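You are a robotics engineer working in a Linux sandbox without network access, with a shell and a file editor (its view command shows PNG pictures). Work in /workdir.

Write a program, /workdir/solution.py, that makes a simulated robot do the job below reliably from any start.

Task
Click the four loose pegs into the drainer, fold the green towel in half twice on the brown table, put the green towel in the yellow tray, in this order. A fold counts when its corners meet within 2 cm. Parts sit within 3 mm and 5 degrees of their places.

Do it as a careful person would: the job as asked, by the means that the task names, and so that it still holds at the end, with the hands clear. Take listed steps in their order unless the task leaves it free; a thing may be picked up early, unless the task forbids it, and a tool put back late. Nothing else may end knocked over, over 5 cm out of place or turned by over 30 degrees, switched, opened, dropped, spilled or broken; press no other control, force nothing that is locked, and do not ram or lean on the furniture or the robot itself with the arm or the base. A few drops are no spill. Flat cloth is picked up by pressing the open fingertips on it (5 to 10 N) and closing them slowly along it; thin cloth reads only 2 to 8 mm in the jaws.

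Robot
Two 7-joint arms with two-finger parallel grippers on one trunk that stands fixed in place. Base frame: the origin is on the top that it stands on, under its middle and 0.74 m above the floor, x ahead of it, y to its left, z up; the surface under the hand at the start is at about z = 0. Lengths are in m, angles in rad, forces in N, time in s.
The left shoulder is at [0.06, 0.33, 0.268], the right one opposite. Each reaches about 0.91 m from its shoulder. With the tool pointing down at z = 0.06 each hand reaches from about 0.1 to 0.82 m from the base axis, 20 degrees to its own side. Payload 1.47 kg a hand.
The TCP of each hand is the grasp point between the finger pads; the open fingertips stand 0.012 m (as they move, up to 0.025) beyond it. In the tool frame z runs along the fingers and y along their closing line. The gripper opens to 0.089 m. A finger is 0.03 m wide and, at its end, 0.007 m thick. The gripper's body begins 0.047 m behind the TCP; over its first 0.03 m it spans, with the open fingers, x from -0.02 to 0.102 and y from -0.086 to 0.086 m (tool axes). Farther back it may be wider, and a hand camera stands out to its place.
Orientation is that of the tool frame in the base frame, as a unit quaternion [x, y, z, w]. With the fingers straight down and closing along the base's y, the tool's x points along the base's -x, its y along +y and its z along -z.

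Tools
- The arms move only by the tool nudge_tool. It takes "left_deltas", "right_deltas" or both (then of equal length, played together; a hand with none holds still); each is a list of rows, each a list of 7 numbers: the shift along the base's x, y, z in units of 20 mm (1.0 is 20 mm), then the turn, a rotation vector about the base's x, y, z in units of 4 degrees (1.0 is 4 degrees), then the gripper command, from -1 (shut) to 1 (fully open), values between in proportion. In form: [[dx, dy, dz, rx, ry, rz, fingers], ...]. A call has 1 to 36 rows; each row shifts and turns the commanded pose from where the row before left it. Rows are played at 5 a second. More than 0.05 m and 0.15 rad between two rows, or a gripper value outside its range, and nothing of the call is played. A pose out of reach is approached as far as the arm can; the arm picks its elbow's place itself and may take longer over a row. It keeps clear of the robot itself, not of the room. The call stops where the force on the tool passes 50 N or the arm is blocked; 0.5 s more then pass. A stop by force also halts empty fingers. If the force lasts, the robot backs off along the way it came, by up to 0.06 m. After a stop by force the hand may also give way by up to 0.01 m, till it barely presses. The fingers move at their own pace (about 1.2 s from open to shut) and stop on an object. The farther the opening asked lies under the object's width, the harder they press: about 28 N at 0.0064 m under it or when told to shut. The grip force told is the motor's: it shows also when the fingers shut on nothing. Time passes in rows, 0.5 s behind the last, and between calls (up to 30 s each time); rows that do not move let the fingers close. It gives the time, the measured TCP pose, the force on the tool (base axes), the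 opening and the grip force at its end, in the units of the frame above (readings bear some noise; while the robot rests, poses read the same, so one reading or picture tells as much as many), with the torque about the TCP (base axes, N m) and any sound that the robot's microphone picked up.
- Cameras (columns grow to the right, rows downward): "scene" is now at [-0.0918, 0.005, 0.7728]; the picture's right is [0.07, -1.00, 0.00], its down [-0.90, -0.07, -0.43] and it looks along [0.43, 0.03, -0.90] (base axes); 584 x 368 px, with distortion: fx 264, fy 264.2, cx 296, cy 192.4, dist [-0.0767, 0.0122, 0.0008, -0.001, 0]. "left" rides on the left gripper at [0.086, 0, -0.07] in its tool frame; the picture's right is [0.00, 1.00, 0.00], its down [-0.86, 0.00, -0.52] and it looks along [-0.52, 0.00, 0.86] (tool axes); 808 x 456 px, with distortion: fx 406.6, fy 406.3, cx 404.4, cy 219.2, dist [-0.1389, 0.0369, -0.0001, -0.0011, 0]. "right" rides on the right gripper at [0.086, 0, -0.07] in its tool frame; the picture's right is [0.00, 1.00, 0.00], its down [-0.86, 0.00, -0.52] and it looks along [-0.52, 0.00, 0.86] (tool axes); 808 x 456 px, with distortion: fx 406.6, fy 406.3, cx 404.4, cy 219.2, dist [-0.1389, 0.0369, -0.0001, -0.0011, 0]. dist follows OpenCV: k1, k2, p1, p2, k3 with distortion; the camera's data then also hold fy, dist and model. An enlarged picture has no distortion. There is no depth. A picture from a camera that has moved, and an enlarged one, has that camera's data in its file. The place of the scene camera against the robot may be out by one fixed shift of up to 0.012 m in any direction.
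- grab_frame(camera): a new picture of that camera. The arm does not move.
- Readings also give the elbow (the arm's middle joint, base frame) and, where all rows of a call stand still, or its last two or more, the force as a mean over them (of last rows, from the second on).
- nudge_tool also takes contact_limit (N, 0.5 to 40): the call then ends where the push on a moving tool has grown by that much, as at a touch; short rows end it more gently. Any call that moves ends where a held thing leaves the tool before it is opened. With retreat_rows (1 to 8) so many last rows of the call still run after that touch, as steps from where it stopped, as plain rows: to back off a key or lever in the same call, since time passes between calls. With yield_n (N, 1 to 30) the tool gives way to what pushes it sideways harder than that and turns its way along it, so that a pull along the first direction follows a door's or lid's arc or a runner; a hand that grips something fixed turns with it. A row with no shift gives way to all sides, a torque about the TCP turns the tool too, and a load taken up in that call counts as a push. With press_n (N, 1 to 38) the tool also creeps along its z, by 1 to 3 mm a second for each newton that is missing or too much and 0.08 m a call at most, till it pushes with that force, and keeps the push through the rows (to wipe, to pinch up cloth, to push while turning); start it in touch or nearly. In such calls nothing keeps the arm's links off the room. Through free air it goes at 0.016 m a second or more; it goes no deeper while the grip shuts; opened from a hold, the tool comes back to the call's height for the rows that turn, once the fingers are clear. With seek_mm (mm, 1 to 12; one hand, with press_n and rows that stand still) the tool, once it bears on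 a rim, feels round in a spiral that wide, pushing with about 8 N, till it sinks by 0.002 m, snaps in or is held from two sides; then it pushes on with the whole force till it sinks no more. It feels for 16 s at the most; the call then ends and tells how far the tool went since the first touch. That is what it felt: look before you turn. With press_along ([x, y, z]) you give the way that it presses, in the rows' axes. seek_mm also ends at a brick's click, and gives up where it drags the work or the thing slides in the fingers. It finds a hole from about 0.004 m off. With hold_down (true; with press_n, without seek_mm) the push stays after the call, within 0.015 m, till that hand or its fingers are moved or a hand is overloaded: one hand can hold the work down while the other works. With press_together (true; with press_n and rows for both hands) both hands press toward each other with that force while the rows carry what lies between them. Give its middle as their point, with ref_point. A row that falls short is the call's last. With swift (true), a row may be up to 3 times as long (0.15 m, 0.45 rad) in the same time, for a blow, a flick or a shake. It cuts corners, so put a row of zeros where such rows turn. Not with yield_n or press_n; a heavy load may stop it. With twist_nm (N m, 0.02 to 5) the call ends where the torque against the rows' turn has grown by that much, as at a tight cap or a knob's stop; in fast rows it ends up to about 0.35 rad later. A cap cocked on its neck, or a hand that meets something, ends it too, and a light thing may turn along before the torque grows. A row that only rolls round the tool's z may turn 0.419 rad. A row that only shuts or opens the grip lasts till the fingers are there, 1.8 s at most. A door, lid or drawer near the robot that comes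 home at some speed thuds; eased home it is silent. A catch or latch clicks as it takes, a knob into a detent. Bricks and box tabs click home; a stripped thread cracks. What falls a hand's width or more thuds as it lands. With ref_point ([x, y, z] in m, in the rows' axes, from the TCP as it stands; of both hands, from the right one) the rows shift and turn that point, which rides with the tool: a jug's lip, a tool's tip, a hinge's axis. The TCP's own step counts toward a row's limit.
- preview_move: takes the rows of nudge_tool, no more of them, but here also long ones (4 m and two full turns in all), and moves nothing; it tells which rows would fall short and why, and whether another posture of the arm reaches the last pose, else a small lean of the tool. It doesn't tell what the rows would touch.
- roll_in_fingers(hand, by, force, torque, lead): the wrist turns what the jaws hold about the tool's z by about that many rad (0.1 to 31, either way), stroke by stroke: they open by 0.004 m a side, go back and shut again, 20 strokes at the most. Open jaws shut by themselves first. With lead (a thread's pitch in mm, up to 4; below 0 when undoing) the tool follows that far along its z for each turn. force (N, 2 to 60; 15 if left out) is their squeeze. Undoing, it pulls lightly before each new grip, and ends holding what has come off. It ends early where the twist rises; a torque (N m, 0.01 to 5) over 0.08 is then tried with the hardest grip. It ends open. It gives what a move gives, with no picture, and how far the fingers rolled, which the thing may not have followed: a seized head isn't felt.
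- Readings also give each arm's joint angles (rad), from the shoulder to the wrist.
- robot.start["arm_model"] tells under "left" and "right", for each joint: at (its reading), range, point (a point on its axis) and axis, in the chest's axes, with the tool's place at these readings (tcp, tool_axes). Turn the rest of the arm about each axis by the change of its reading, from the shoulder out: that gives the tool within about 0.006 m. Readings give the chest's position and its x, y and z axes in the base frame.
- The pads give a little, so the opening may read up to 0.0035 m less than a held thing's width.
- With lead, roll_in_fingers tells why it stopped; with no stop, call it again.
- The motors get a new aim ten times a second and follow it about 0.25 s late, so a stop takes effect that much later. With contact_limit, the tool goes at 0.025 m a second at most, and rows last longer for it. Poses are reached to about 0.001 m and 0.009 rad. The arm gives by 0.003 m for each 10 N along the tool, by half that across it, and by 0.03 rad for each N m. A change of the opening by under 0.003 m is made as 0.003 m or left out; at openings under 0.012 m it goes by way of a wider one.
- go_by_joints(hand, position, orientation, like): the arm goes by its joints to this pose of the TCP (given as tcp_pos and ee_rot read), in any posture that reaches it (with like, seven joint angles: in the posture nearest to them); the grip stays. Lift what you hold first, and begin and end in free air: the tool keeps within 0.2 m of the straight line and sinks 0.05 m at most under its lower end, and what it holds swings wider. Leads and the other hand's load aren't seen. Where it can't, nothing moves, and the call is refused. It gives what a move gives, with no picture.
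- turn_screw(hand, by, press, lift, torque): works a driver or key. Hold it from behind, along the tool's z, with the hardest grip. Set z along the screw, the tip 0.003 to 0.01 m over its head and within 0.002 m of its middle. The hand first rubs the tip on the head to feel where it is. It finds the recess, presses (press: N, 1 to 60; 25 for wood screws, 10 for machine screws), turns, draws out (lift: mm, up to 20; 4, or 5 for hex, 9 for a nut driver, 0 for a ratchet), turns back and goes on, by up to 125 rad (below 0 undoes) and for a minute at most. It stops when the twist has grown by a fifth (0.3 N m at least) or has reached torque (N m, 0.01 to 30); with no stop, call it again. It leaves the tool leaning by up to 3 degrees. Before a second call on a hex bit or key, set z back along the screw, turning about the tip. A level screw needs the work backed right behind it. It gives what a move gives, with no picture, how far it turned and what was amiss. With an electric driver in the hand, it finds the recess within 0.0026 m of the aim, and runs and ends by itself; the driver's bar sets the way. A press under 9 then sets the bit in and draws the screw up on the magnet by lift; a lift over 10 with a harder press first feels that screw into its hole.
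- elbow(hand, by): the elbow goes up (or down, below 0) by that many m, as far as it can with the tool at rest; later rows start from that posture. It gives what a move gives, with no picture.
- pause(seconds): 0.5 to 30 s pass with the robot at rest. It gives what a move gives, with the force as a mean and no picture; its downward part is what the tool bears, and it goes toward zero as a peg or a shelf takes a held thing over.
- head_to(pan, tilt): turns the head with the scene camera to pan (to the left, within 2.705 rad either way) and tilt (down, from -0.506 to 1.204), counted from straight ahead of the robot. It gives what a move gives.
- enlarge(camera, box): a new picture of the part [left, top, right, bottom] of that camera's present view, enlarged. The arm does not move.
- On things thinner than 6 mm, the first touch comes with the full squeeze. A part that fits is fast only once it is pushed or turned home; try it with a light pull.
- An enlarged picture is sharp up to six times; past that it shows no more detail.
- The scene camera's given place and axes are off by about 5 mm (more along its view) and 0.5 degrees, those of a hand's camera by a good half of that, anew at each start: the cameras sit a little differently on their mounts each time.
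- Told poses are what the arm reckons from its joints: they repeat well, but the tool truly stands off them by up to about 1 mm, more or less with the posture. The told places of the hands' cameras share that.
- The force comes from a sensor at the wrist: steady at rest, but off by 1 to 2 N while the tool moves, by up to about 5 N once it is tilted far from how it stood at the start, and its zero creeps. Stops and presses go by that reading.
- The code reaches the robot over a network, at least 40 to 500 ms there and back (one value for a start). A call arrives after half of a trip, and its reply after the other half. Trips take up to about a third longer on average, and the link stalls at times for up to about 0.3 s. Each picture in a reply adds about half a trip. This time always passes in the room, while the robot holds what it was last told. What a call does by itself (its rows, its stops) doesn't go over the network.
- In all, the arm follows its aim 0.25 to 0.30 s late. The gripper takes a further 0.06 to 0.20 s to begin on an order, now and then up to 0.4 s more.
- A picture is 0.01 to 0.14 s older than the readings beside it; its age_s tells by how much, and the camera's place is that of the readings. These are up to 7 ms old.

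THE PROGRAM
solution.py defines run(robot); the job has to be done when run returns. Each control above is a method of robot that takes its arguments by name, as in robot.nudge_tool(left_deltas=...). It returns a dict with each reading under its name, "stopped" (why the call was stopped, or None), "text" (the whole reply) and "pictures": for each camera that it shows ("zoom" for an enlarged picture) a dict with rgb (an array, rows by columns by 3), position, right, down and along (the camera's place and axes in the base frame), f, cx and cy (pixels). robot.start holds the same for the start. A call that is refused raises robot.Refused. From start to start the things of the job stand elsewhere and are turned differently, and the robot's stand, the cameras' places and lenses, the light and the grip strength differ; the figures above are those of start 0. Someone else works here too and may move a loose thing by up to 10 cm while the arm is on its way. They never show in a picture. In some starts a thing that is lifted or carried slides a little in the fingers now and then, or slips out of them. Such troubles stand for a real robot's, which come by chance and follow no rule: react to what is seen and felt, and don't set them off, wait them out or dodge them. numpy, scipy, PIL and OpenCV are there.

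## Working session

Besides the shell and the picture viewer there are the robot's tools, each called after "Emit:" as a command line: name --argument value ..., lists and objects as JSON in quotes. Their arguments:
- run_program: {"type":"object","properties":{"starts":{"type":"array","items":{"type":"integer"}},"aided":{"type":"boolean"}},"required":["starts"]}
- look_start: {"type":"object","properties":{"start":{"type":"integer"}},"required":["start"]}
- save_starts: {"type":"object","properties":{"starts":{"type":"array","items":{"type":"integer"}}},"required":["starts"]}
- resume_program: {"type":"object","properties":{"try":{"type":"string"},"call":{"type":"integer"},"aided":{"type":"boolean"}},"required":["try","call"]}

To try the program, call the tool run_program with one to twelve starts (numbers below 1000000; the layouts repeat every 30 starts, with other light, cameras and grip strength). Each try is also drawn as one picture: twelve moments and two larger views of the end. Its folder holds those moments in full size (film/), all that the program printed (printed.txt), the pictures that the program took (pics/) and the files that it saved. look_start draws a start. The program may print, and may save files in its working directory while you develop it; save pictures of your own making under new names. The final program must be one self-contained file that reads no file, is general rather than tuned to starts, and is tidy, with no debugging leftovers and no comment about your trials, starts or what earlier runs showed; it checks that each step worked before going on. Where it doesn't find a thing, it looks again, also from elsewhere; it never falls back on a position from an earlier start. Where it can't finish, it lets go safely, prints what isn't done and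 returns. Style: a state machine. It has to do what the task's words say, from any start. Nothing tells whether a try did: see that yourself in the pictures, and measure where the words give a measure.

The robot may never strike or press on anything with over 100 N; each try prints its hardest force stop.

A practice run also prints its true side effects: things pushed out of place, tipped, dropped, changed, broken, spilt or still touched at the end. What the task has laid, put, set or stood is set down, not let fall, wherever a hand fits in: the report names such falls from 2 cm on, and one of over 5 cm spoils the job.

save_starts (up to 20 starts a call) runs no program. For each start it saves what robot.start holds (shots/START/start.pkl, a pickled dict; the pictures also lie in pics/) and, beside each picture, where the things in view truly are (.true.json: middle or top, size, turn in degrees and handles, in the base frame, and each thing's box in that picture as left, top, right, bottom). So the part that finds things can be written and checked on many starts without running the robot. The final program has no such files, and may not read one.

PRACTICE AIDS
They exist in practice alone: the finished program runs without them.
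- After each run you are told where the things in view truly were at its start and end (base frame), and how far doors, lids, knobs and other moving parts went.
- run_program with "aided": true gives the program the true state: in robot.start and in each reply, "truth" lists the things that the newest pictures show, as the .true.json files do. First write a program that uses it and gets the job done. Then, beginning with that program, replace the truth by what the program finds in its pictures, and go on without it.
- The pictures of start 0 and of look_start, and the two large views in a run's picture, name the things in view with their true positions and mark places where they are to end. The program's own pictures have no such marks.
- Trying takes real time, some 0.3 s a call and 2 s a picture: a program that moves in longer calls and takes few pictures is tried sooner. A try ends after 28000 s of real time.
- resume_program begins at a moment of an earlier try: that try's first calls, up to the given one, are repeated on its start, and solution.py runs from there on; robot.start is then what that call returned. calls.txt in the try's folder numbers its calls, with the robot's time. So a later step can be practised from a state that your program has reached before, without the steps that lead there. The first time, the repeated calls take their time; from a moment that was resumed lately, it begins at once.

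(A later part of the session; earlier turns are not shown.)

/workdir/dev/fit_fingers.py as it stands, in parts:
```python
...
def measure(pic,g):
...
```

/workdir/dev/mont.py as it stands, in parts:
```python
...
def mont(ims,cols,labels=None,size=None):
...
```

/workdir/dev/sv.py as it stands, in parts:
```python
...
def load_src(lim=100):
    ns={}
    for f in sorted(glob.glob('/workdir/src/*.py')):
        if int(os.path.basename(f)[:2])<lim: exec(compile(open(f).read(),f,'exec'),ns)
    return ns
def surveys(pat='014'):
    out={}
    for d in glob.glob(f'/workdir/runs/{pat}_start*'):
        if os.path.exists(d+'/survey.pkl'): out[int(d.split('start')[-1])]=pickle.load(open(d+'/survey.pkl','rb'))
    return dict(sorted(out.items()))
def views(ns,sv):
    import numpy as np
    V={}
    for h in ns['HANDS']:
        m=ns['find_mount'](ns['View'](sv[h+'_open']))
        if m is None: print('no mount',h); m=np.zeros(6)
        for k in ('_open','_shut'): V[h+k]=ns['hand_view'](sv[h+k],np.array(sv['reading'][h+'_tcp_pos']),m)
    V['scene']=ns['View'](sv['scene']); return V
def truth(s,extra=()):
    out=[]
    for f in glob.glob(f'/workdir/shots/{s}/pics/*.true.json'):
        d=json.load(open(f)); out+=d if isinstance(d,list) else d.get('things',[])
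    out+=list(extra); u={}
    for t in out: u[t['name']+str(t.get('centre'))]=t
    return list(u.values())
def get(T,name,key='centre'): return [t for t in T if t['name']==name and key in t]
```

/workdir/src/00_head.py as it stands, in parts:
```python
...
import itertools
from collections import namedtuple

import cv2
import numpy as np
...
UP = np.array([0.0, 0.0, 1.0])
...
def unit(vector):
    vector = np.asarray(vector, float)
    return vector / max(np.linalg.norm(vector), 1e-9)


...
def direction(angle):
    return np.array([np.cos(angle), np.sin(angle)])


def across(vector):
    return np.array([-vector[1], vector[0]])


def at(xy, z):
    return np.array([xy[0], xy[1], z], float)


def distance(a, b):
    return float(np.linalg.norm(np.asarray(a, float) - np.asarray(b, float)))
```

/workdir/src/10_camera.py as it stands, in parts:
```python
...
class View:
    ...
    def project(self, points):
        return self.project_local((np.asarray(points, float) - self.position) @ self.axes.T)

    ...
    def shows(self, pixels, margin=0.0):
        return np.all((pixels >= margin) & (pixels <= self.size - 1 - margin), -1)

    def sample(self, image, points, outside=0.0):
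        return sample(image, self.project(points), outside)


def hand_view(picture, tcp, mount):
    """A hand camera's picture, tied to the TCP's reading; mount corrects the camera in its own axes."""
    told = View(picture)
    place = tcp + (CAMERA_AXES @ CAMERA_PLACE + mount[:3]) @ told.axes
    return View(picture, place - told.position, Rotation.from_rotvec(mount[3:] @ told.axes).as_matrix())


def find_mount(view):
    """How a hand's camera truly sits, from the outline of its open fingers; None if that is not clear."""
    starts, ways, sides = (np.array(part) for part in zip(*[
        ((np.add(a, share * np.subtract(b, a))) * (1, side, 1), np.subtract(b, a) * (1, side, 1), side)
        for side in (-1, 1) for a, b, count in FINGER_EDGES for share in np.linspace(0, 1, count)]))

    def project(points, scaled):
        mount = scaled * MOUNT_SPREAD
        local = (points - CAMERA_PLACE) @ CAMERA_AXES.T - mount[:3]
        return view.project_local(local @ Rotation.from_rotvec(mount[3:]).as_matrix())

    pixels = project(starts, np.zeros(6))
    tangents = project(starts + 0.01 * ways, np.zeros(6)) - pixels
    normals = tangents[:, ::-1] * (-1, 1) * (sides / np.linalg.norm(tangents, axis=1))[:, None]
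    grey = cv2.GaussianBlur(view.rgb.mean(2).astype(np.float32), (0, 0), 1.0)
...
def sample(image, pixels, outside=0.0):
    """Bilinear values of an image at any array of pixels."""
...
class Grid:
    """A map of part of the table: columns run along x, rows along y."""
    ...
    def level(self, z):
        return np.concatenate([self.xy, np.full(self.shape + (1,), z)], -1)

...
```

View /workdir/view/a.png

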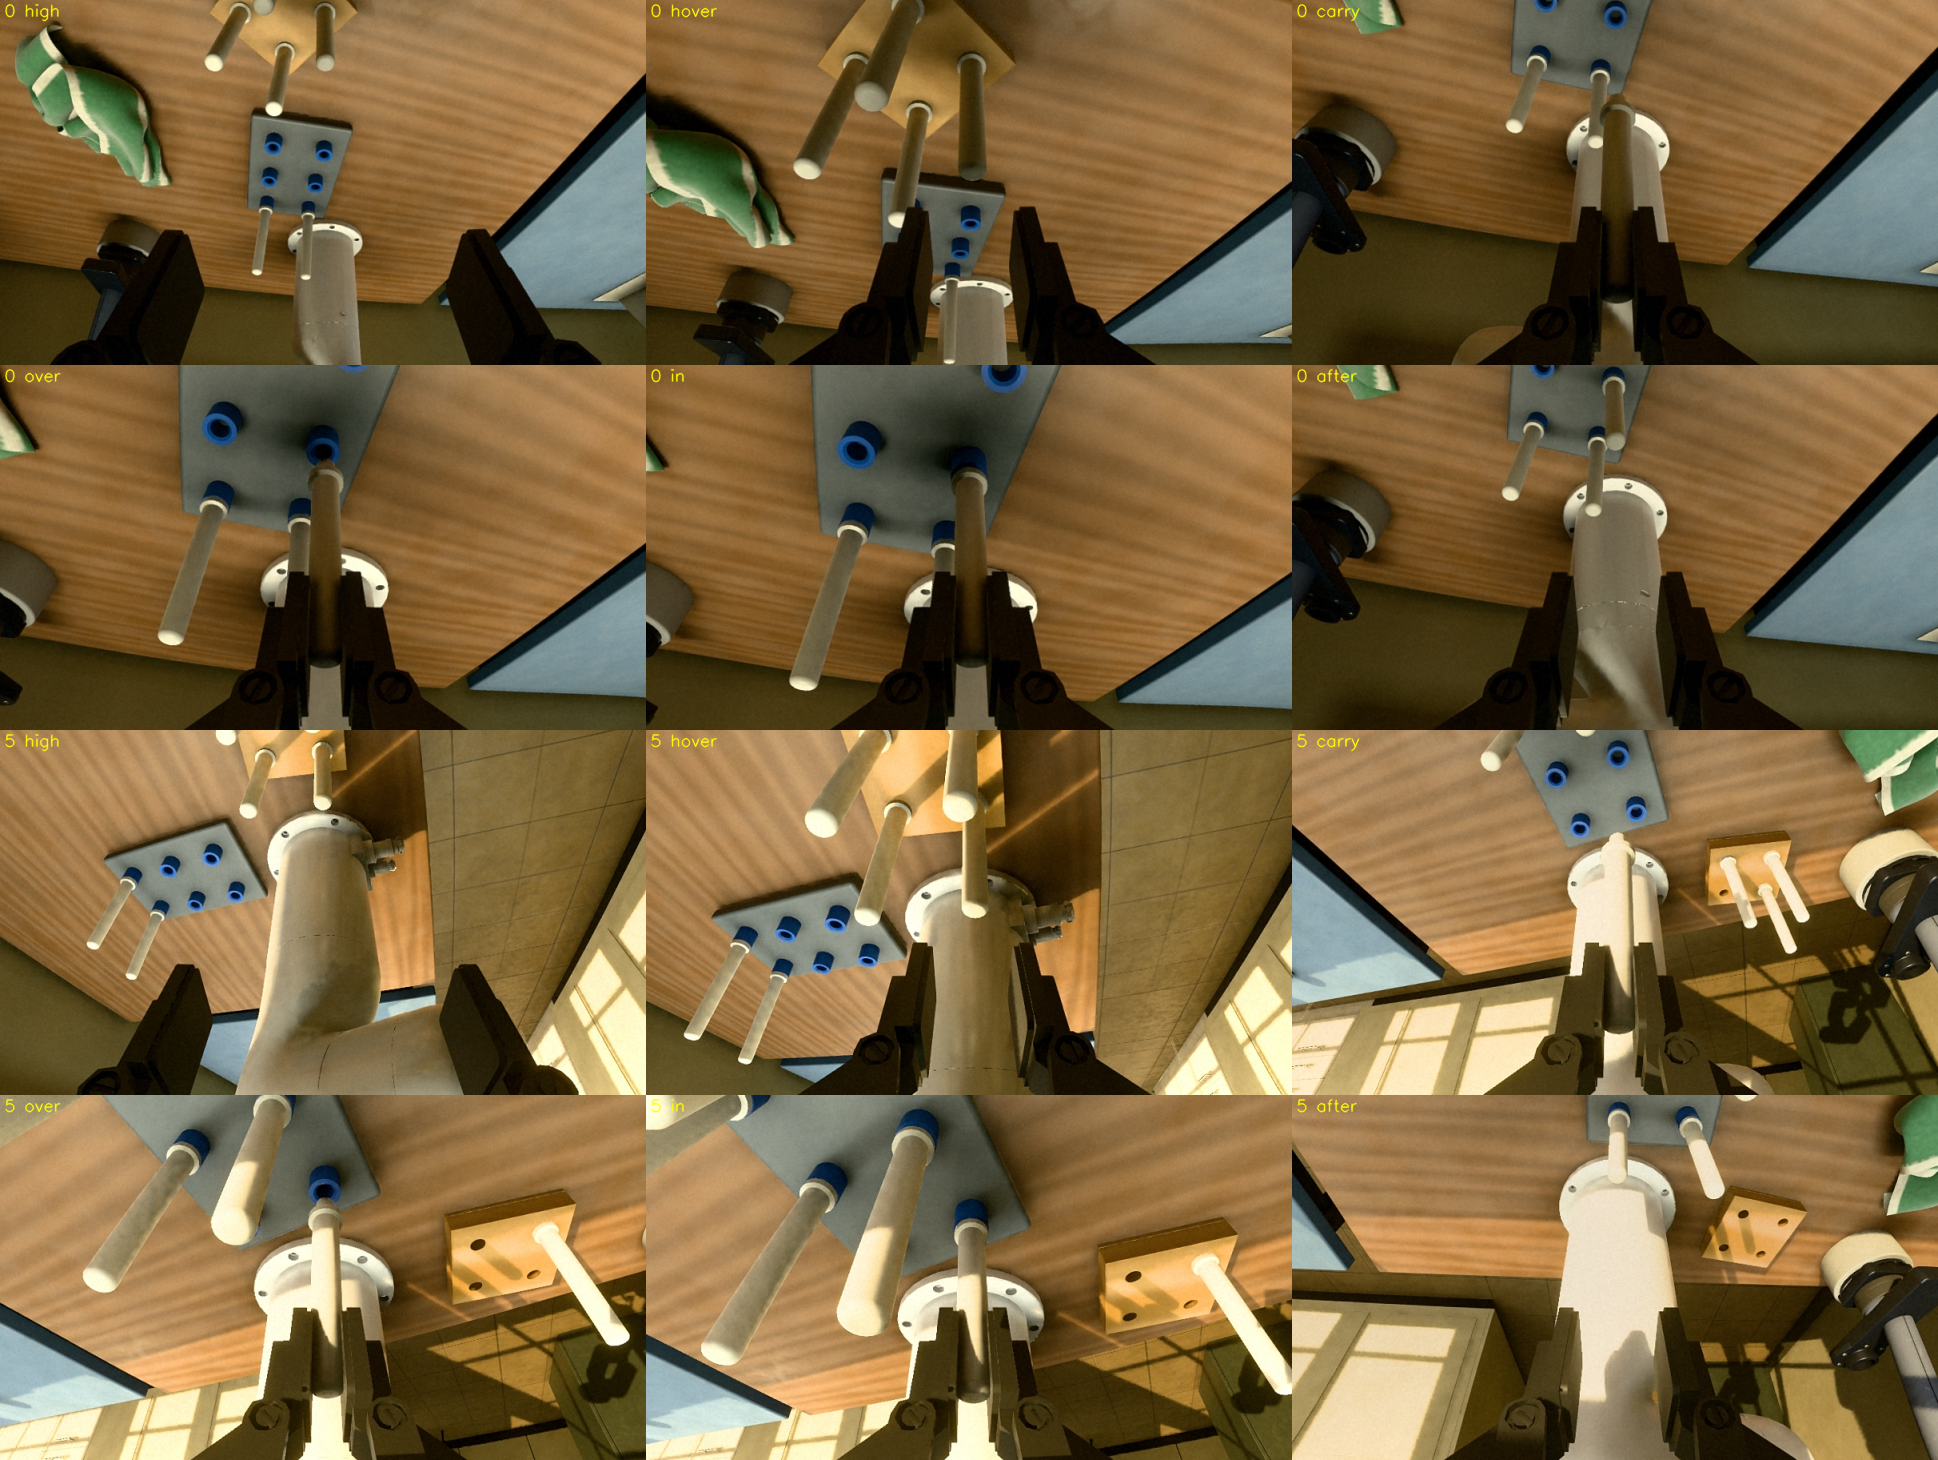

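```bash
cd /workdir
cd dev; python - <<'E'
from sv import *; from mont import *
ns=load_src(); globals().update(ns)
ims=[]
def side(v,xy,z0,z1,w=.02,step=.0001):
    a=across(unit(np.array(xy)-v.position[:2])); U,Z=np.meshgrid(np.arange(-w,w,step),np.arange(z1,z0,-step))
    im=v.sample(v.rgb,np.stack([xy[0]+U*a[0],xy[1]+U*a[1],Z],-1))[:,:,::-1].copy()
    im=(255*(im/255.)**.7).astype(np.uint8)
    for z in np.arange(np.ceil(z0*100),z1*100): y=int((z1-z/100)/step); cv2.line(im,(0,y),(25,y),(0,0,255)); cv2.putText(im,str(int(z*10)),(26,y+4),0,.45,(0,0,255))
    for u in (-.009,-.006,0,.006,.009):
        for y in range(0,im.shape[0],60): cv2.line(im,(int((u+w)/step),y),(int((u+w)/step),y+5),(0,0,255))
    return im
o=pickle.load(open('/workdir/runs/016_start5/views.pkl','rb')); V=lambda k:hand_view(o[k][2],o[k][3],o[k][4])
print([(k,x[0]) for k,x in enumerate(o)][:10])
ims.append(side(V(20),o[20][3][:2],.025,.16)); ims.append(side(V(20),(.226,.275),0,.135)); ims.append(side(V(3),(.024,.204),0,.135))
o=pickle.load(open('/workdir/runs/016_start0/views.pkl','rb'))
ims.append(side(V(3),(.391,-.226),0,.135)); ims.append(side(V(6),(.225,-.225),0,.135))
cv2.imwrite('/workdir/view/a.png',cv2.resize(mont(ims,5),None,fx=.75,fy=.75,interpolation=cv2.INTER_AREA))
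E
```

```text
[(0, 'survey'), (1, 'survey'), (2, 'high'), (3, 'hover'), (4, 'gripped'), (5, 'carry'), (6, 'over'), (7, 'in'), (8, 'after'), (9, 'high')]
```

View /workdir/view/a.png

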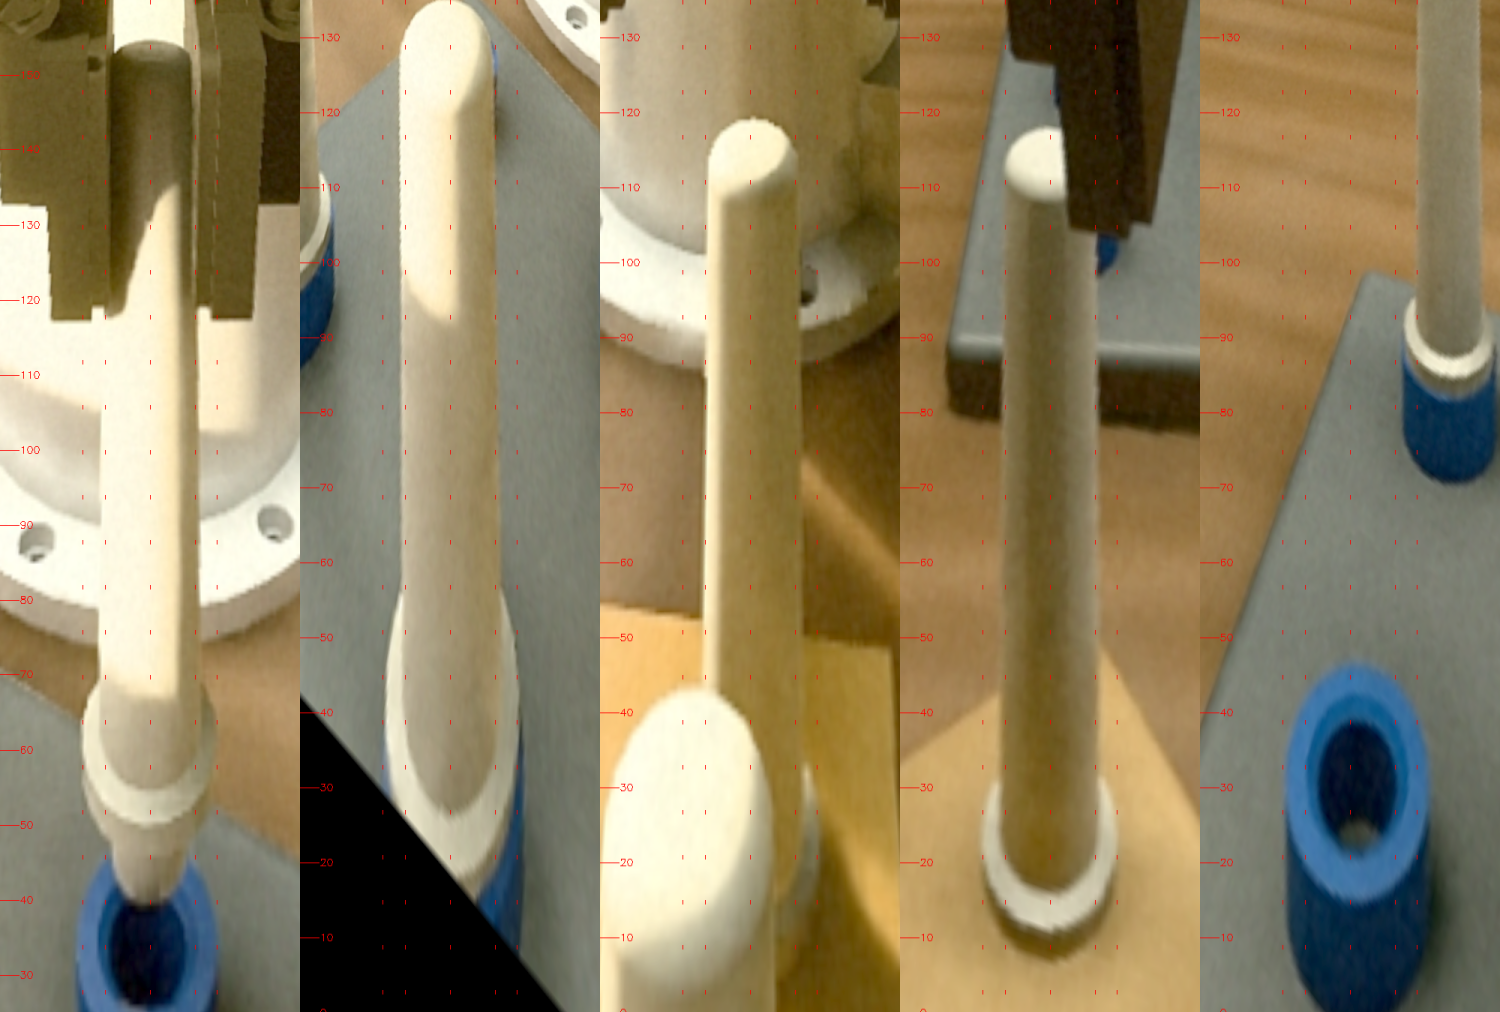

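```bash
cd /workdir && python - <<'E'
p='/workdir/src/10_camera.py'; s=open(p).read()
s=s.replace('''    def sample(self, image, points, outside=0.0):
        return sample(image, self.project(points), outside)
''','''    def sample(self, image, points, outside=0.0):
        return sample(image, self.project(points), outside)

    @cached_property
    def colours(self):
        """Red, green and blue, lightly smoothed."""
        return cv2.split(cv2.GaussianBlur(self.rgb.astype(np.float32), (0, 0), 0.8))

    @cached_property
    def edge_tensor(self):
        tones = [16 * np.sqrt(plane + 4) for plane in self.colours]
        du = [cv2.Sobel(plane, -1, 1, 0, scale=0.125) for plane in tones]
        dv = [cv2.Sobel(plane, -1, 0, 1, scale=0.125) for plane in tones]
        return cv2.merge([sum(a * b for a, b in zip(*pair)) for pair in ((du, du), (du, dv), (dv, dv))])

    def edge_match(self, points, tangents):
        """From -1 to 1 for each point of an outline: how well the picture shows an edge that runs its way."""
        pixels = self.project(points)
        run = self.project(points + 1e-3 * tangents) - pixels
        u, v = np.moveaxis(run / (np.linalg.norm(run, axis=-1, keepdims=True) + 1e-9), -1, 0)
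        uu, uv, vv = np.moveaxis(sample(self.edge_tensor, pixels), -1, 0)
        along = np.maximum(uu * u * u + 2 * uv * u * v + vv * v * v, 0)
        over, along = np.sqrt(np.maximum(uu + vv - along, 0)), np.sqrt(along)
        return (over - along) / (over + along + 7.0)
''')
s+='''

def climb(score, start, steps, rounds=4, reach=2):
    """Maximises score (of an array of parameter sets) on ever finer grids; gives the parameters and their score."""
    best, steps = np.array(start, float), np.array(steps, float)
    for _ in range(rounds):
        trials = best + steps * np.array(list(itertools.product(range(-reach, reach + 1), repeat=len(best))))
        scores = score(trials)
        best, steps, reach = trials[scores.argmax()], steps / 2, min(reach, 2)
    return best, float(scores.max())


def peaks(values, radius, count):
    """Cells (column, row) of the highest local maxima of a map."""
    rows, columns = np.nonzero((values == ndimage.maximum_filter(values, 2 * radius + 1)) & (values > 0))
    return np.stack([columns, rows], 1)[np.argsort(-values[rows, columns])[:count]]
'''
open(p,'w').write(s)
p='/workdir/src/00_head.py'; s=open(p).read()
s=s.replace("from collections import namedtuple\n","from collections import namedtuple\nfrom functools import cached_property\n")
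s=s.replace('''    vector = np.asarray(vector, float)
    return vector / max(np.linalg.norm(vector), 1e-9)''','''    return np.asarray(vector, float) / np.maximum(np.linalg.norm(vector, axis=-1, keepdims=True), 1e-9)''')
s=s.replace('''    return np.array([np.cos(angle), np.sin(angle)])''','''    return np.stack([np.cos(angle), np.sin(angle)], -1)''')
s=s.replace('''    return np.array([-vector[1], vector[0]])''','''    return np.asarray(vector)[..., 1::-1] * (-1.0, 1.0)''')
s=s.replace('''    return np.array([xy[0], xy[1], z], float)''','''    xy = np.asarray(xy, float)[..., :2]
    return np.concatenate([xy, np.broadcast_to(z, xy.shape[:-1])[..., None]], -1)''')
open(p,'w').write(s)
E
cat > src/30_things.py <<'E'
# ---------------------------------------------------------------- finding the rigid things
TABLE_SIZE = np.array([0.69, 1.29])
TRAY_SIZE, TRAY_RIM, TRAY_FLOOR = np.array([0.26, 0.20]), 0.022, 0.004
PLATE_SIZE, PLATE_TOP = np.array([0.17, 0.115]), 0.012
SOCKETS = np.array([(x, y) for x in (-0.055, 0.0, 0.055) for y in (-0.03, 0.03)])
SOCKET_RIM, SOCKET_RADIUS = 0.0315, 0.0095
BLOCK_SIZE, BLOCK_TOP = np.array([0.09, 0.09]), 0.02
PEG_LENGTH, PEG_STUB, COLLAR_RADIUS = 0.095, 0.014, 0.009
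ROOM = ((-0.15, -0.95), (0.72, 0.95))


class Box(namedtuple("Box", "centre yaw size")):
    """A rectangle on the table."""

    def place(self, local):
        return self.centre + np.asarray(local) @ np.array([direction(self.yaw), across(direction(self.yaw))])

    def local(self, xy):
        return (np.asarray(xy)[..., :2] - self.centre) @ np.array([direction(self.yaw), across(direction(self.yaw))]).T

    def outside(self, xy):
        """How far points lie outside it; below zero inside."""
        over = np.abs(self.local(xy)) - self.size / 2
        return np.linalg.norm(np.maximum(over, 0), axis=-1) + np.minimum(over.max(-1), 0)


def placed(poses, points, tangents):
    """An outline given in a thing's own axes, at each of many poses (x, y, yaw)."""
    turns = Rotation.from_rotvec(poses[:, 2:] * UP).as_matrix().transpose(0, 2, 1)
    return points @ turns + at(poses[:, None, :2], 0.0), tangents @ turns


def box_outline(size, z, count):
    shares = np.linspace(-0.42, 0.42, count)
    ways = [(side * np.eye(2)[k], np.eye(2)[1 - k]) for k in (0, 1) for side in (-0.5, 0.5)]
    return (np.array([at((out + share * way) * size, z) for out, way in ways for share in shares]),
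            np.array([at(way, 0.0) for _, way in ways for _ in shares]))


def ring_outline(radius, z, count=12):
    spokes = direction(np.arange(count) * 2 * np.pi / count)
    return at(radius * spokes, z), at(across(spokes), 0.0)


def joined(outlines):
    return tuple(np.concatenate(part, -2) for part in zip(*outlines))


def outline_score(views, outline):
    return lambda poses: np.mean([view.edge_match(*placed(poses, *outline)).mean(-1) for view in views], 0)


def blueness(view):
    red, green, blue = view.colours
    return np.clip(((blue - (red + green) / 2) / (blue + red + 25) - 0.15) / 0.2, 0, 1)


def yellowness(view):
    red, green, blue = view.colours
    hue = (green - blue) / (np.abs(red - blue) + 5)
    return np.clip((hue - 0.6) / 0.1, 0, 1) * (hue < 1.15) * np.clip((green - blue - 45) / 30, 0, 1)


def evidence(views, measure, grid, z):
    return np.max([view.sample(measure(view), grid.level(z)) for view in views], 0)


def best_match(values, grid, pattern, yaws):
    """The pose (x, y, yaw) at which a pattern, a function of a thing's own x and y, best matches a map."""
    reach = Grid((-0.2, -0.2), (0.2, 0.2), grid.step)
    found = []
    for yaw in yaws:
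        kernel = pattern(Box(reach.xy.mean((0, 1)), yaw, None).local(reach.xy)).astype(np.float32)
        scores = cv2.filter2D(values, -1, kernel / kernel[kernel > 0].sum(), borderType=cv2.BORDER_CONSTANT)
        _, score, _, cell = cv2.minMaxLoc(scores)
        found.append((score, *grid.place(cell), yaw))
    return np.array(max(found)[1:]), max(found)[0]


def find_table(views):
    outline = box_outline(TABLE_SIZE, 0.0, 40)
    score = outline_score(views, outline)
    centre = np.zeros(3)
    for axis, low, high in ((1, -0.45, 0.45), (0, 0.0, 0.38), (1, -0.45, 0.45)):
        trials = np.tile(centre, (int((high - low) / 0.0015), 1))
        trials[:, axis] = np.linspace(low, high, len(trials))
        centre = trials[score(trials).argmax()]
    return Box(centre[:2], 0.0, TABLE_SIZE)


def find_tray(views, table):
    grid = Grid(*ROOM, 0.005)
    yellow = evidence(views, yellowness, grid, 0.012) * (table.outside(grid.xy) < 0.02)

    def pattern(xy):
        outside = Box(np.zeros(2), 0.0, TRAY_SIZE).outside(xy)
        return (outside < 0) - 1.0 * ((outside > 0.005) & (outside < 0.03))

    pose, score = best_match(yellow, grid, pattern, np.radians(np.arange(0, 180, 4)))
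    if score < 0.4:
        return None
    pose, _ = climb(outline_score(views, box_outline(TRAY_SIZE, TRAY_RIM, 12)), pose, (0.002, 0.002, 0.02), 2, 3)
    return Box(pose[:2], pose[2], TRAY_SIZE)


def socket_outline(middle=(0.0, 0.0)):
    points, tangents = joined([ring_outline(SOCKET_RADIUS, SOCKET_RIM), ring_outline(0.0052, SOCKET_RIM - 0.0015, 8),
                               ring_outline(SOCKET_RADIUS, PLATE_TOP, 8)])
    return points + at(middle, 0.0), tangents


def find_drainer(views, table):
    grid = Grid(*ROOM, 0.0025)
    blue = evidence(views, blueness, grid, 0.022) * (table.outside(grid.xy) < 0)

    def pattern(xy):
        nearest = np.linalg.norm(xy[..., None, :] - SOCKETS, axis=-1).min(-1)
        return (nearest < 0.008) - 0.3 * ((nearest > 0.022) & (nearest < 0.03))

    pose, score = best_match(blue, grid, pattern, np.radians(np.arange(0, 180, 5)))
    if score < 0.3:
        return None
    fit = outline_score(views, joined([box_outline(PLATE_SIZE, PLATE_TOP, 16)] + [socket_outline(s) for s in SOCKETS]))
    rows = [pose + at(step * direction(pose[2]), 0.0) for step in (-0.055, 0.0, 0.055)]
    pose, _ = max((climb(fit, row, (0.0015, 0.0015, 0.02), 3, 3) for row in rows), key=lambda found: found[1])
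    return Box(pose[:2], pose[2], PLATE_SIZE)


def fit_socket(view, near):
    """The middle of an empty socket that lies within a few mm of near, and how well it shows."""
    score = outline_score([view], socket_outline())
    return climb(lambda xy: score(at(xy, 0.0)), near, (0.0006, 0.0006), 3, 8)


def socket_is_free(views, middle):
    """Whether some view shows the blue of the socket's whole rim, which a peg's collar would cover."""
    rim = ring_outline(0.006, SOCKET_RIM)[0] + at(middle, 0.0)
    return max(view.sample(blueness(view), rim).mean() for view in views) > 0.75


def peg_match(view, feet, axes=UP):
    """How well the view shows pegs with their collars' undersides at feet and their shafts along axes."""
    feet, axes = (part[..., None, :] for part in np.broadcast_arrays(feet, axes))
    side = unit(np.cross(axes, view.position - feet))
    front = np.cross(side, axes)

    def arc(height, radius, half, count):
        angles = np.radians(np.linspace(-half, half, count))[:, None]
        return (feet + height * axes + radius * (np.cos(angles) * front + np.sin(angles) * side),
                np.cos(angles) * side - np.sin(angles) * front)

    heights = np.linspace(0.018, 0.088, 7)[:, None]
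    shaft = [(feet + heights * axes + sign * (0.0066 - 0.009 * heights) * side, axes + 0 * heights) for sign in (-1, 1)]
    parts = shaft + [arc(PEG_LENGTH - 0.001, -0.0056, 105, 8), arc(0.004, COLLAR_RADIUS, 100, 6),
                     arc(0.0, COLLAR_RADIUS, 60, 4)]
    return view.edge_match(*joined(parts)).mean(-1)


def fit_peg(views, near, z, reach=0.004):
    """The place of an upright peg with its collar at height z, within reach of near, and how well it shows."""
    return climb(lambda xy: np.mean([peg_match(view, at(xy, z)) for view in views], 0), near,
                 (0.0008, 0.0008), 3, int(reach / 0.0008))


def find_standing_pegs(views, table, drainer):
    """Upright pegs in the block, the clearest first: bright tops are proposed, whole outlines decide."""
    grid = Grid(*ROOM, 0.0015)
    allowed = (table.outside(grid.xy) < 0) & (drainer.outside(grid.xy) > 0.01)
    found = []
    for view in views:
        top = view.sample(np.log(view.colours[2] + 20), grid.level(BLOCK_TOP + PEG_LENGTH), np.nan)
        spots = np.nan_to_num(cv2.GaussianBlur(top, (0, 0), 2) - cv2.GaussianBlur(top, (0, 0), 4.5)) * allowed
        found += [fit_peg([view], xy, BLOCK_TOP, 0.003) for xy in grid.place(peaks(spots, 5, 60))]
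    pegs = []
    for xy, score in sorted(found, key=lambda peg: -peg[1]):
        if score > 0.3 and all(distance(xy, other) > 0.025 for other, _ in pegs):
            pegs.append((xy, score))
    return pegs
E
cd dev; cat > chk1.py <<'E'
from sv import *; from mont import *
import time
ns=load_src(); globals().update(ns)
np.set_printoptions(precision=1,suppress=True,linewidth=150)
S=surveys()
for s in S:
    t0=time.time(); V=views(ns,S[s]); T=truth(s,S[s]['truth']); vs=[V[k] for k in V]; hv=[v for k,v in V.items() if k!='scene']
    tb=find_table(vs); tr=find_tray(vs,tb); dr=find_drainer(hv,tb); t1=time.time()
    e=lambda b,n,k='centre':(1000*(b.centre-get(T,n,k)[0][k][:2]),round(float((np.degrees(b.yaw)-get(T,n,k)[0]['yaw'])%180),1)) if get(T,n,k) and b else '?'
    pg=find_standing_pegs(hv,tb,dr); tp=np.array([t['centre'][:2] for t in get(T,'drainer peg')])
    print(s,'tb',e(tb,'brown table','top')[0],'tray',*e(tr,'yellow tray'),'dr',*e(dr,'glassware drainer'),''.join('o' if socket_is_free(vs,x) else 'X' for x in dr.place(SOCKETS)),[(round(1000*float(np.linalg.norm(tp-p,axis=1).min()),1),round(sc,2)) for p,sc in pg],round(t1-t0,1),round(time.time()-t1,1))
E
python chk1.py
```

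```text
0 tb [  2.4 -54.8] tray [0. 1.] 90.3 dr [-2.6 -0.5] 89.7 XXooXo [(0.6, 0.52), (1.1, 0.52), (0.7, 0.5), (0.9, 0.49), (285.4, 0.31)] 1.5 0.8
2 tb [  2.4 -54. ] tray [-0. -1.] 90.0 dr [-2.6 -0.7] 90.0 XXoooo [(1.5, 0.49), (2.1, 0.49), (0.9, 0.48), (1.1, 0.46), (342.8, 0.3)] 1.5 0.7
3 tb [ 0.9 -9.5] tray [-1.  0.] 90.0 dr [-2.9 -1.1] 90.3 XXoooo [(1.3, 0.52), (0.9, 0.47), (1.5, 0.45), (1.3, 0.42)] 1.5 0.6
4 tb [9. 2.] tray [ 1. -1.] 90.3 dr [ 0.6 -0. ] 90.0 ooooXX [(1.6, 0.53)] 1.4 0.7
5 tb [ 3.  57.4] tray [1. 1.] 89.7 dr [-2.6  1.5] 89.7 oXXXXX [(0.9, 0.59), (0.8, 0.48), (259.2, 0.33), (28.1, 0.31)] 1.4 0.6
6 tb [ 4.1 -2. ] tray [ 0. -1.] 89.9 dr [-0.1 -1.9] 89.7 XXoooo [(1.2, 0.55), (1.4, 0.55), (2.1, 0.53), (1.2, 0.52)] 1.4 0.7
8 tb [5.6 4.8] tray [2. 3.] 90.1 dr [0.3 2.8] 89.7 XXoooo [(2.1, 0.46), (2.8, 0.44), (2.8, 0.43), (3.1, 0.38), (285.9, 0.32)] 1.4 0.7
10 tb [ 4.1 -0.5] tray [-1. -1.] 89.6 dr ? XXoooo [(1.9, 0.54), (1.6, 0.53), (2.1, 0.51), (1.7, 0.5), (168.1, 0.31)] 1.4 0.7
15 tb [-1.5  2. ] tray [2. 2.] 89.9 dr [-1.3  1.1] 90.0 ooooXX [(3.3, 0.58), (3.0, 0.46), (465.2, 0.3)] 1.4 0.6
19 tb [ 0.9 -2.5] tray [-2.  0.] 89.7 dr [-3.  -0.7] 90.3 XXXoXX [(1.5, 0.46), (2.5, 0.45), (1.7, 0.44), (1.6, 0.39), (661.5, 0.37), (231.1, 0.32)] 1.4 0.7
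24 tb [ 2.4 -2.9] tray [0. 0.] 90.0 dr [-2.6 -0.1] 90.0 XXoooo [(0.6, 0.45), (1.2, 0.42), (1.0, 0.39), (1.8, 0.39), (223.4, 0.35)] 1.4 0.7
27 tb [ 4.1 -3.5] tray [0. 1.] 90.0 dr ? XXoooo [(0.9, 0.54), (0.7, 0.53), (1.1, 0.52), (0.9, 0.5), (221.6, 0.31)] 1.4 0.7
```

```bash
cd /workdir && python - <<'E'
p='/workdir/src/30_things.py'; s=open(p).read()
a=s.index("def find_table"); b=s.index("def find_tray")
s=s[:a]+'''def woodness(view):
    red, green, blue = view.colours
    return ((red > 1.15 * green) & (green > 1.05 * blue) & (red > 60)).astype(np.float32)


def find_table(views):
    """The table's outline: edges with wood on their inner side."""
    outline, within = box_outline(TABLE_SIZE, 0.0, 40), box_outline(TABLE_SIZE - 0.03, 0.0, 40)
    centre = np.zeros(3)
    for axis, low, high in ((1, -0.45, 0.45), (0, 0.0, 0.38), (1, -0.45, 0.45)):
        trials = np.tile(centre, (int((high - low) / 0.0015), 1))
        trials[:, axis] = np.linspace(low, high, len(trials))
        centre = trials[np.argmax(sum((view.edge_match(*placed(trials, *outline))
                                       * view.sample(woodness(view), placed(trials, *within)[0])).mean(-1)
                                      for view in views))]
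    return Box(centre[:2], 0.0, TABLE_SIZE)


'''+s[b:]
a=s.index("def socket_is_free"); b=s.index("def peg_match")
s=s[:a]+s[b:]
a=s.index("def find_standing_pegs")
s=s[:a]+'''def find_block(view, table, drainer):
    """The peg block, the pegs in it (the clearest first) and how well it shows; bright peg tops lead to it."""
    grid = Grid(*ROOM, 0.0015)
    top = view.sample(np.log(view.colours[2] + 20), grid.level(BLOCK_TOP + PEG_LENGTH), np.nan)
    spots = np.nan_to_num(cv2.GaussianBlur(top, (0, 0), 2) - cv2.GaussianBlur(top, (0, 0), 4.5))
    spots *= (table.outside(grid.xy) < 0) & (drainer.outside(grid.xy) > 0.01)
    leads = sorted((fit_peg([view], xy, BLOCK_TOP, 0.003) for xy in grid.place(peaks(spots, 5, 60))),
                   key=lambda lead: -lead[1])[:8]
    if not leads:
        return None, [], 0.0
    rim = outline_score([view], box_outline(BLOCK_SIZE, BLOCK_TOP, 10))
    hole, hole_run = ring_outline(0.0058, 0.0)

    def slots(poses):
        places = placed(poses, at(SLOTS, BLOCK_TOP), at(SLOTS, 0.0))[0]
        return peg_match(view, places), view.edge_match(places[..., None, :] + hole, hole_run).mean(-1)

    def score(poses):
        return 0.4 * rim(poses) + 0.6 * np.maximum(*slots(poses)).mean(-1)

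    yaws = np.radians(np.arange(0, 360, 2.0))
    trials = np.concatenate([at(xy - np.linalg.norm(SLOTS[0]) * direction(yaws + np.pi / 4), yaws) for xy, _ in leads])
    pose, quality = climb(score, trials[score(trials).argmax()], (0.001, 0.001, 0.02), 3)
    block = Box(pose[:2], pose[2], BLOCK_SIZE)
    filled, empty = (part[0] for part in slots(pose[None]))
    return block, [block.place(SLOTS[k]) for k in np.argsort(-filled) if filled[k] > max(empty[k], 0.15)], quality


def socket_scores(views, drainer):
    """For each socket, how well the views show a peg standing in it."""
    return np.array([np.mean([fit_peg([view], xy, SOCKET_RIM, 0.0016)[1] for view in views])
                     for xy in drainer.place(SOCKETS)])
'''
s=s.replace("BLOCK_SIZE, BLOCK_TOP = np.array([0.09, 0.09]), 0.02\n","BLOCK_SIZE, BLOCK_TOP = np.array([0.09, 0.09]), 0.02\nSLOTS = np.array(list(itertools.product((-0.025, 0.025), repeat=2)))\n")
open(p,'w').write(s)
E
cd dev; cat > chk1.py <<'E'
from sv import *; from mont import *
import time
ns=load_src(); globals().update(ns)
np.set_printoptions(precision=2,suppress=True,linewidth=150)
S=surveys()
for s in S:
    t0=time.time(); V=views(ns,S[s]); T=truth(s,S[s]['truth']); vs=[V[k] for k in V]; hv=[v for k,v in V.items() if k!='scene']
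    tb=find_table(vs); dr=find_drainer(hv,tb); tp=np.array([t['centre'][:2] for t in get(T,'drainer peg')])
    o=[]
    for v in vs:
        b,pg,q=find_block(v,tb,dr); o.append(f"{q:.2f}/{len(pg)}/{1000*distance(b.centre,tp.mean(0)):.0f}" if b else '-')
    h='left' if dr.centre[1]>0 else 'right'
    print(s,(1000*(tb.centre-get(T,'brown table','top')[0]['top'][:2])).round(),*o,socket_scores([V[h+'_open'],V[h+'_shut']],dr))
    if s in (0,5):
        for tag,h,pic,tcp,m,tr,_ in pickle.load(open(f'/workdir/runs/016_start{s}/views.pkl','rb')):
            v=hand_view(pic,tcp,m)
            if tag in('high','hover'):
                b,pg,q=find_block(v,tb,dr); f=fit_peg([v],tcp[:2],BLOCK_TOP); print('   ',tag,f"{q:.2f}/{len(pg)}/{1000*distance(b.centre,tp.mean(0)):.0f}" if b else '-',1000*(f[0]-tp[np.linalg.norm(tp-f[0],axis=1).argmin()]),round(f[1],2))
            if tag in('carry','over'):
                d=find_drainer([v],tb); so=dr.place(SOCKETS); so=np.array(get(T,'glassware drainer')[0]['centre'][:2])+SOCKETS; so=so[np.linalg.norm(so-tcp[:2],axis=1).argmin()]; f=fit_socket(v,so)
                print('   ',tag,1000*(f[0]-so),round(f[1],2),*((1000*(d.centre-dr.centre),socket_scores([v],d)) if d else '-'))
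E
python chk1.py
```

```text
0 [ 2. -5.] 0.16/0/576 0.13/0/644 0.52/4/1 0.52/4/1 0.38/4/8 [0.28 0.35 0.1  0.22 0.19 0.2 ]
    high 0.35/3/1 [-0.1 -0.9] 0.55
    hover 0.43/4/0 [ 0.6 -0.4] 0.56
    carry [-1.05  0.6 ] 0.52 -
    over [-1.05  0.6 ] 0.35 [1.   0.13] [0.38 0.52 0.28 0.16 0.05 0.02]
    high 0.18/1/68 [-0.7  0.1] 0.53
    hover 0.35/2/0 [-0.2  0.1] 0.54
    carry [-1.05 -1.35] 0.55 [ 1.   -0.75] [0.01 0.03 0.21 0.47 0.53 0.55]
    over [-0.6  -1.35] 0.33 [ 1.37 -0.75] [0.22 0.42 0.37 0.28 0.17 0.09]
    high 0.63/2/1 [-2.  -0.6] 0.54
    hover 0.57/2/0 [-0.2 -0.5] 0.56
    carry [-0.3  0.6] 0.56 [-0.88  0.13] [0.42 0.62 0.37 0.38 0.11 0.08]
    over [0.   0.75] 0.37 [1.  0.5] [0.19 0.5  0.11 0.4  0.26 0.15]
    high 0.44/1/1 [-0.7  0.1] 0.55
    hover 0.14/0/410 [-0.5  0.4] 0.55
    carry [ 0.3 -1.2] 0.51 [ 1.   -1.12] [0.14 0.58 0.55 0.48 0.3  0.2 ]
    over [ 0.9 -1.5] 0.39 [ 1.   -1.12] [0.21 0.36 0.34 0.32 0.33 0.29]
2 [ 2. -4.] 0.15/2/642 0.12/2/515 0.48/4/1 0.48/4/1 0.41/4/17 [0.51 0.29 0.16 0.22 0.16 0.15]
3 [ 1. -7.] 0.13/1/343 0.16/0/606 0.46/4/1 0.46/4/1 0.37/4/14 [0.33 0.5  0.1  0.08 0.14 0.15]
4 [21.  2.] 0.15/1/116 0.13/0/290 0.25/3/1 0.45/4/1 0.39/4/14 [0.08 0.05 0.17 0.12 0.45 0.51]
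5 [20.  6.] 0.26/4/15 0.13/1/181 0.37/3/2 0.47/4/1 0.40/4/11 [0.1  0.02 0.11 0.14 0.38 0.58]
    high 0.29/3/1 [-0.2  0.6] 0.53
    hover 0.39/4/0 [-0.4  0.2] 0.36
    carry [-1.35  1.8 ] 0.55 [ 1.   -0.88] [0.18 0.15 0.18 0.16 0.12 0.32]
    over [-1.5   1.35] 0.42 [0.75 0.  ] [0.28 0.2  0.3  0.09 0.4  0.53]
    high 0.39/2/1 [-0.2  1.2] 0.63
    hover 0.49/3/0 [-0.3  0.4] 0.62
    carry [-1.35 -1.05] 0.57 [-25.83 -29.17] [0.02 0.02 0.27 0.14 0.3  0.13]
    over [-1.05 -2.7 ] 0.13 [-0.38 -2.13] [0.16 0.18 0.3  0.22 0.27 0.29]
    high 0.54/2/1 [1.5 0.9] 0.54
    hover 0.53/2/0 [ 0.8 -0.6] 0.48
    carry [-2.25  1.35] 0.55 -
    over [-2.1   1.65] 0.4 -
    high 0.63/1/1 [-0.3 -0.1] 0.52
    hover 0.65/1/0 [-0.6 -0.6] 0.57
    carry [-2.25 -1.2 ] 0.57 -
    over [ 2.55 -4.35] 0.14 -
6 [ 4. -2.] 0.52/4/1 0.53/4/1 0.49/4/1 0.50/4/1 0.42/4/3 [0.55 0.44 0.13 0.09 0.14 0.14]
8 [6. 5.] 0.10/1/477 0.14/1/770 0.46/4/3 0.46/4/3 0.38/4/7 [0.28 0.25 0.06 0.11 0.08 0.12]
10 [ 4. -0.] 0.48/4/1 0.49/4/1 0.52/4/2 0.52/4/2 0.44/4/16 [0.54 0.32 0.09 0.04 0.14 0.08]
15 [-2.  2.] 0.16/0/75 0.12/1/20 0.28/2/3 0.49/4/3 0.43/4/12 [0.05 0.08 0.16 0.14 0.43 0.56]
19 [ 1. -2.] 0.16/3/826 0.17/2/723 0.49/4/2 0.48/4/2 0.43/4/10 [0.49 0.52 0.15 0.17 0.11 0.17]
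24 [ 2. -3.] 0.13/0/769 0.14/0/312 0.46/4/1 0.47/4/1 0.41/4/8 [0.54 0.28 0.15 0.18 0.14 0.12]
27 [ 4. -3.] 0.53/4/1 0.53/4/1 0.50/4/1 0.50/4/1 0.47/4/11 [0.55 0.32 0.07 0.06 0.15 0.12]
```

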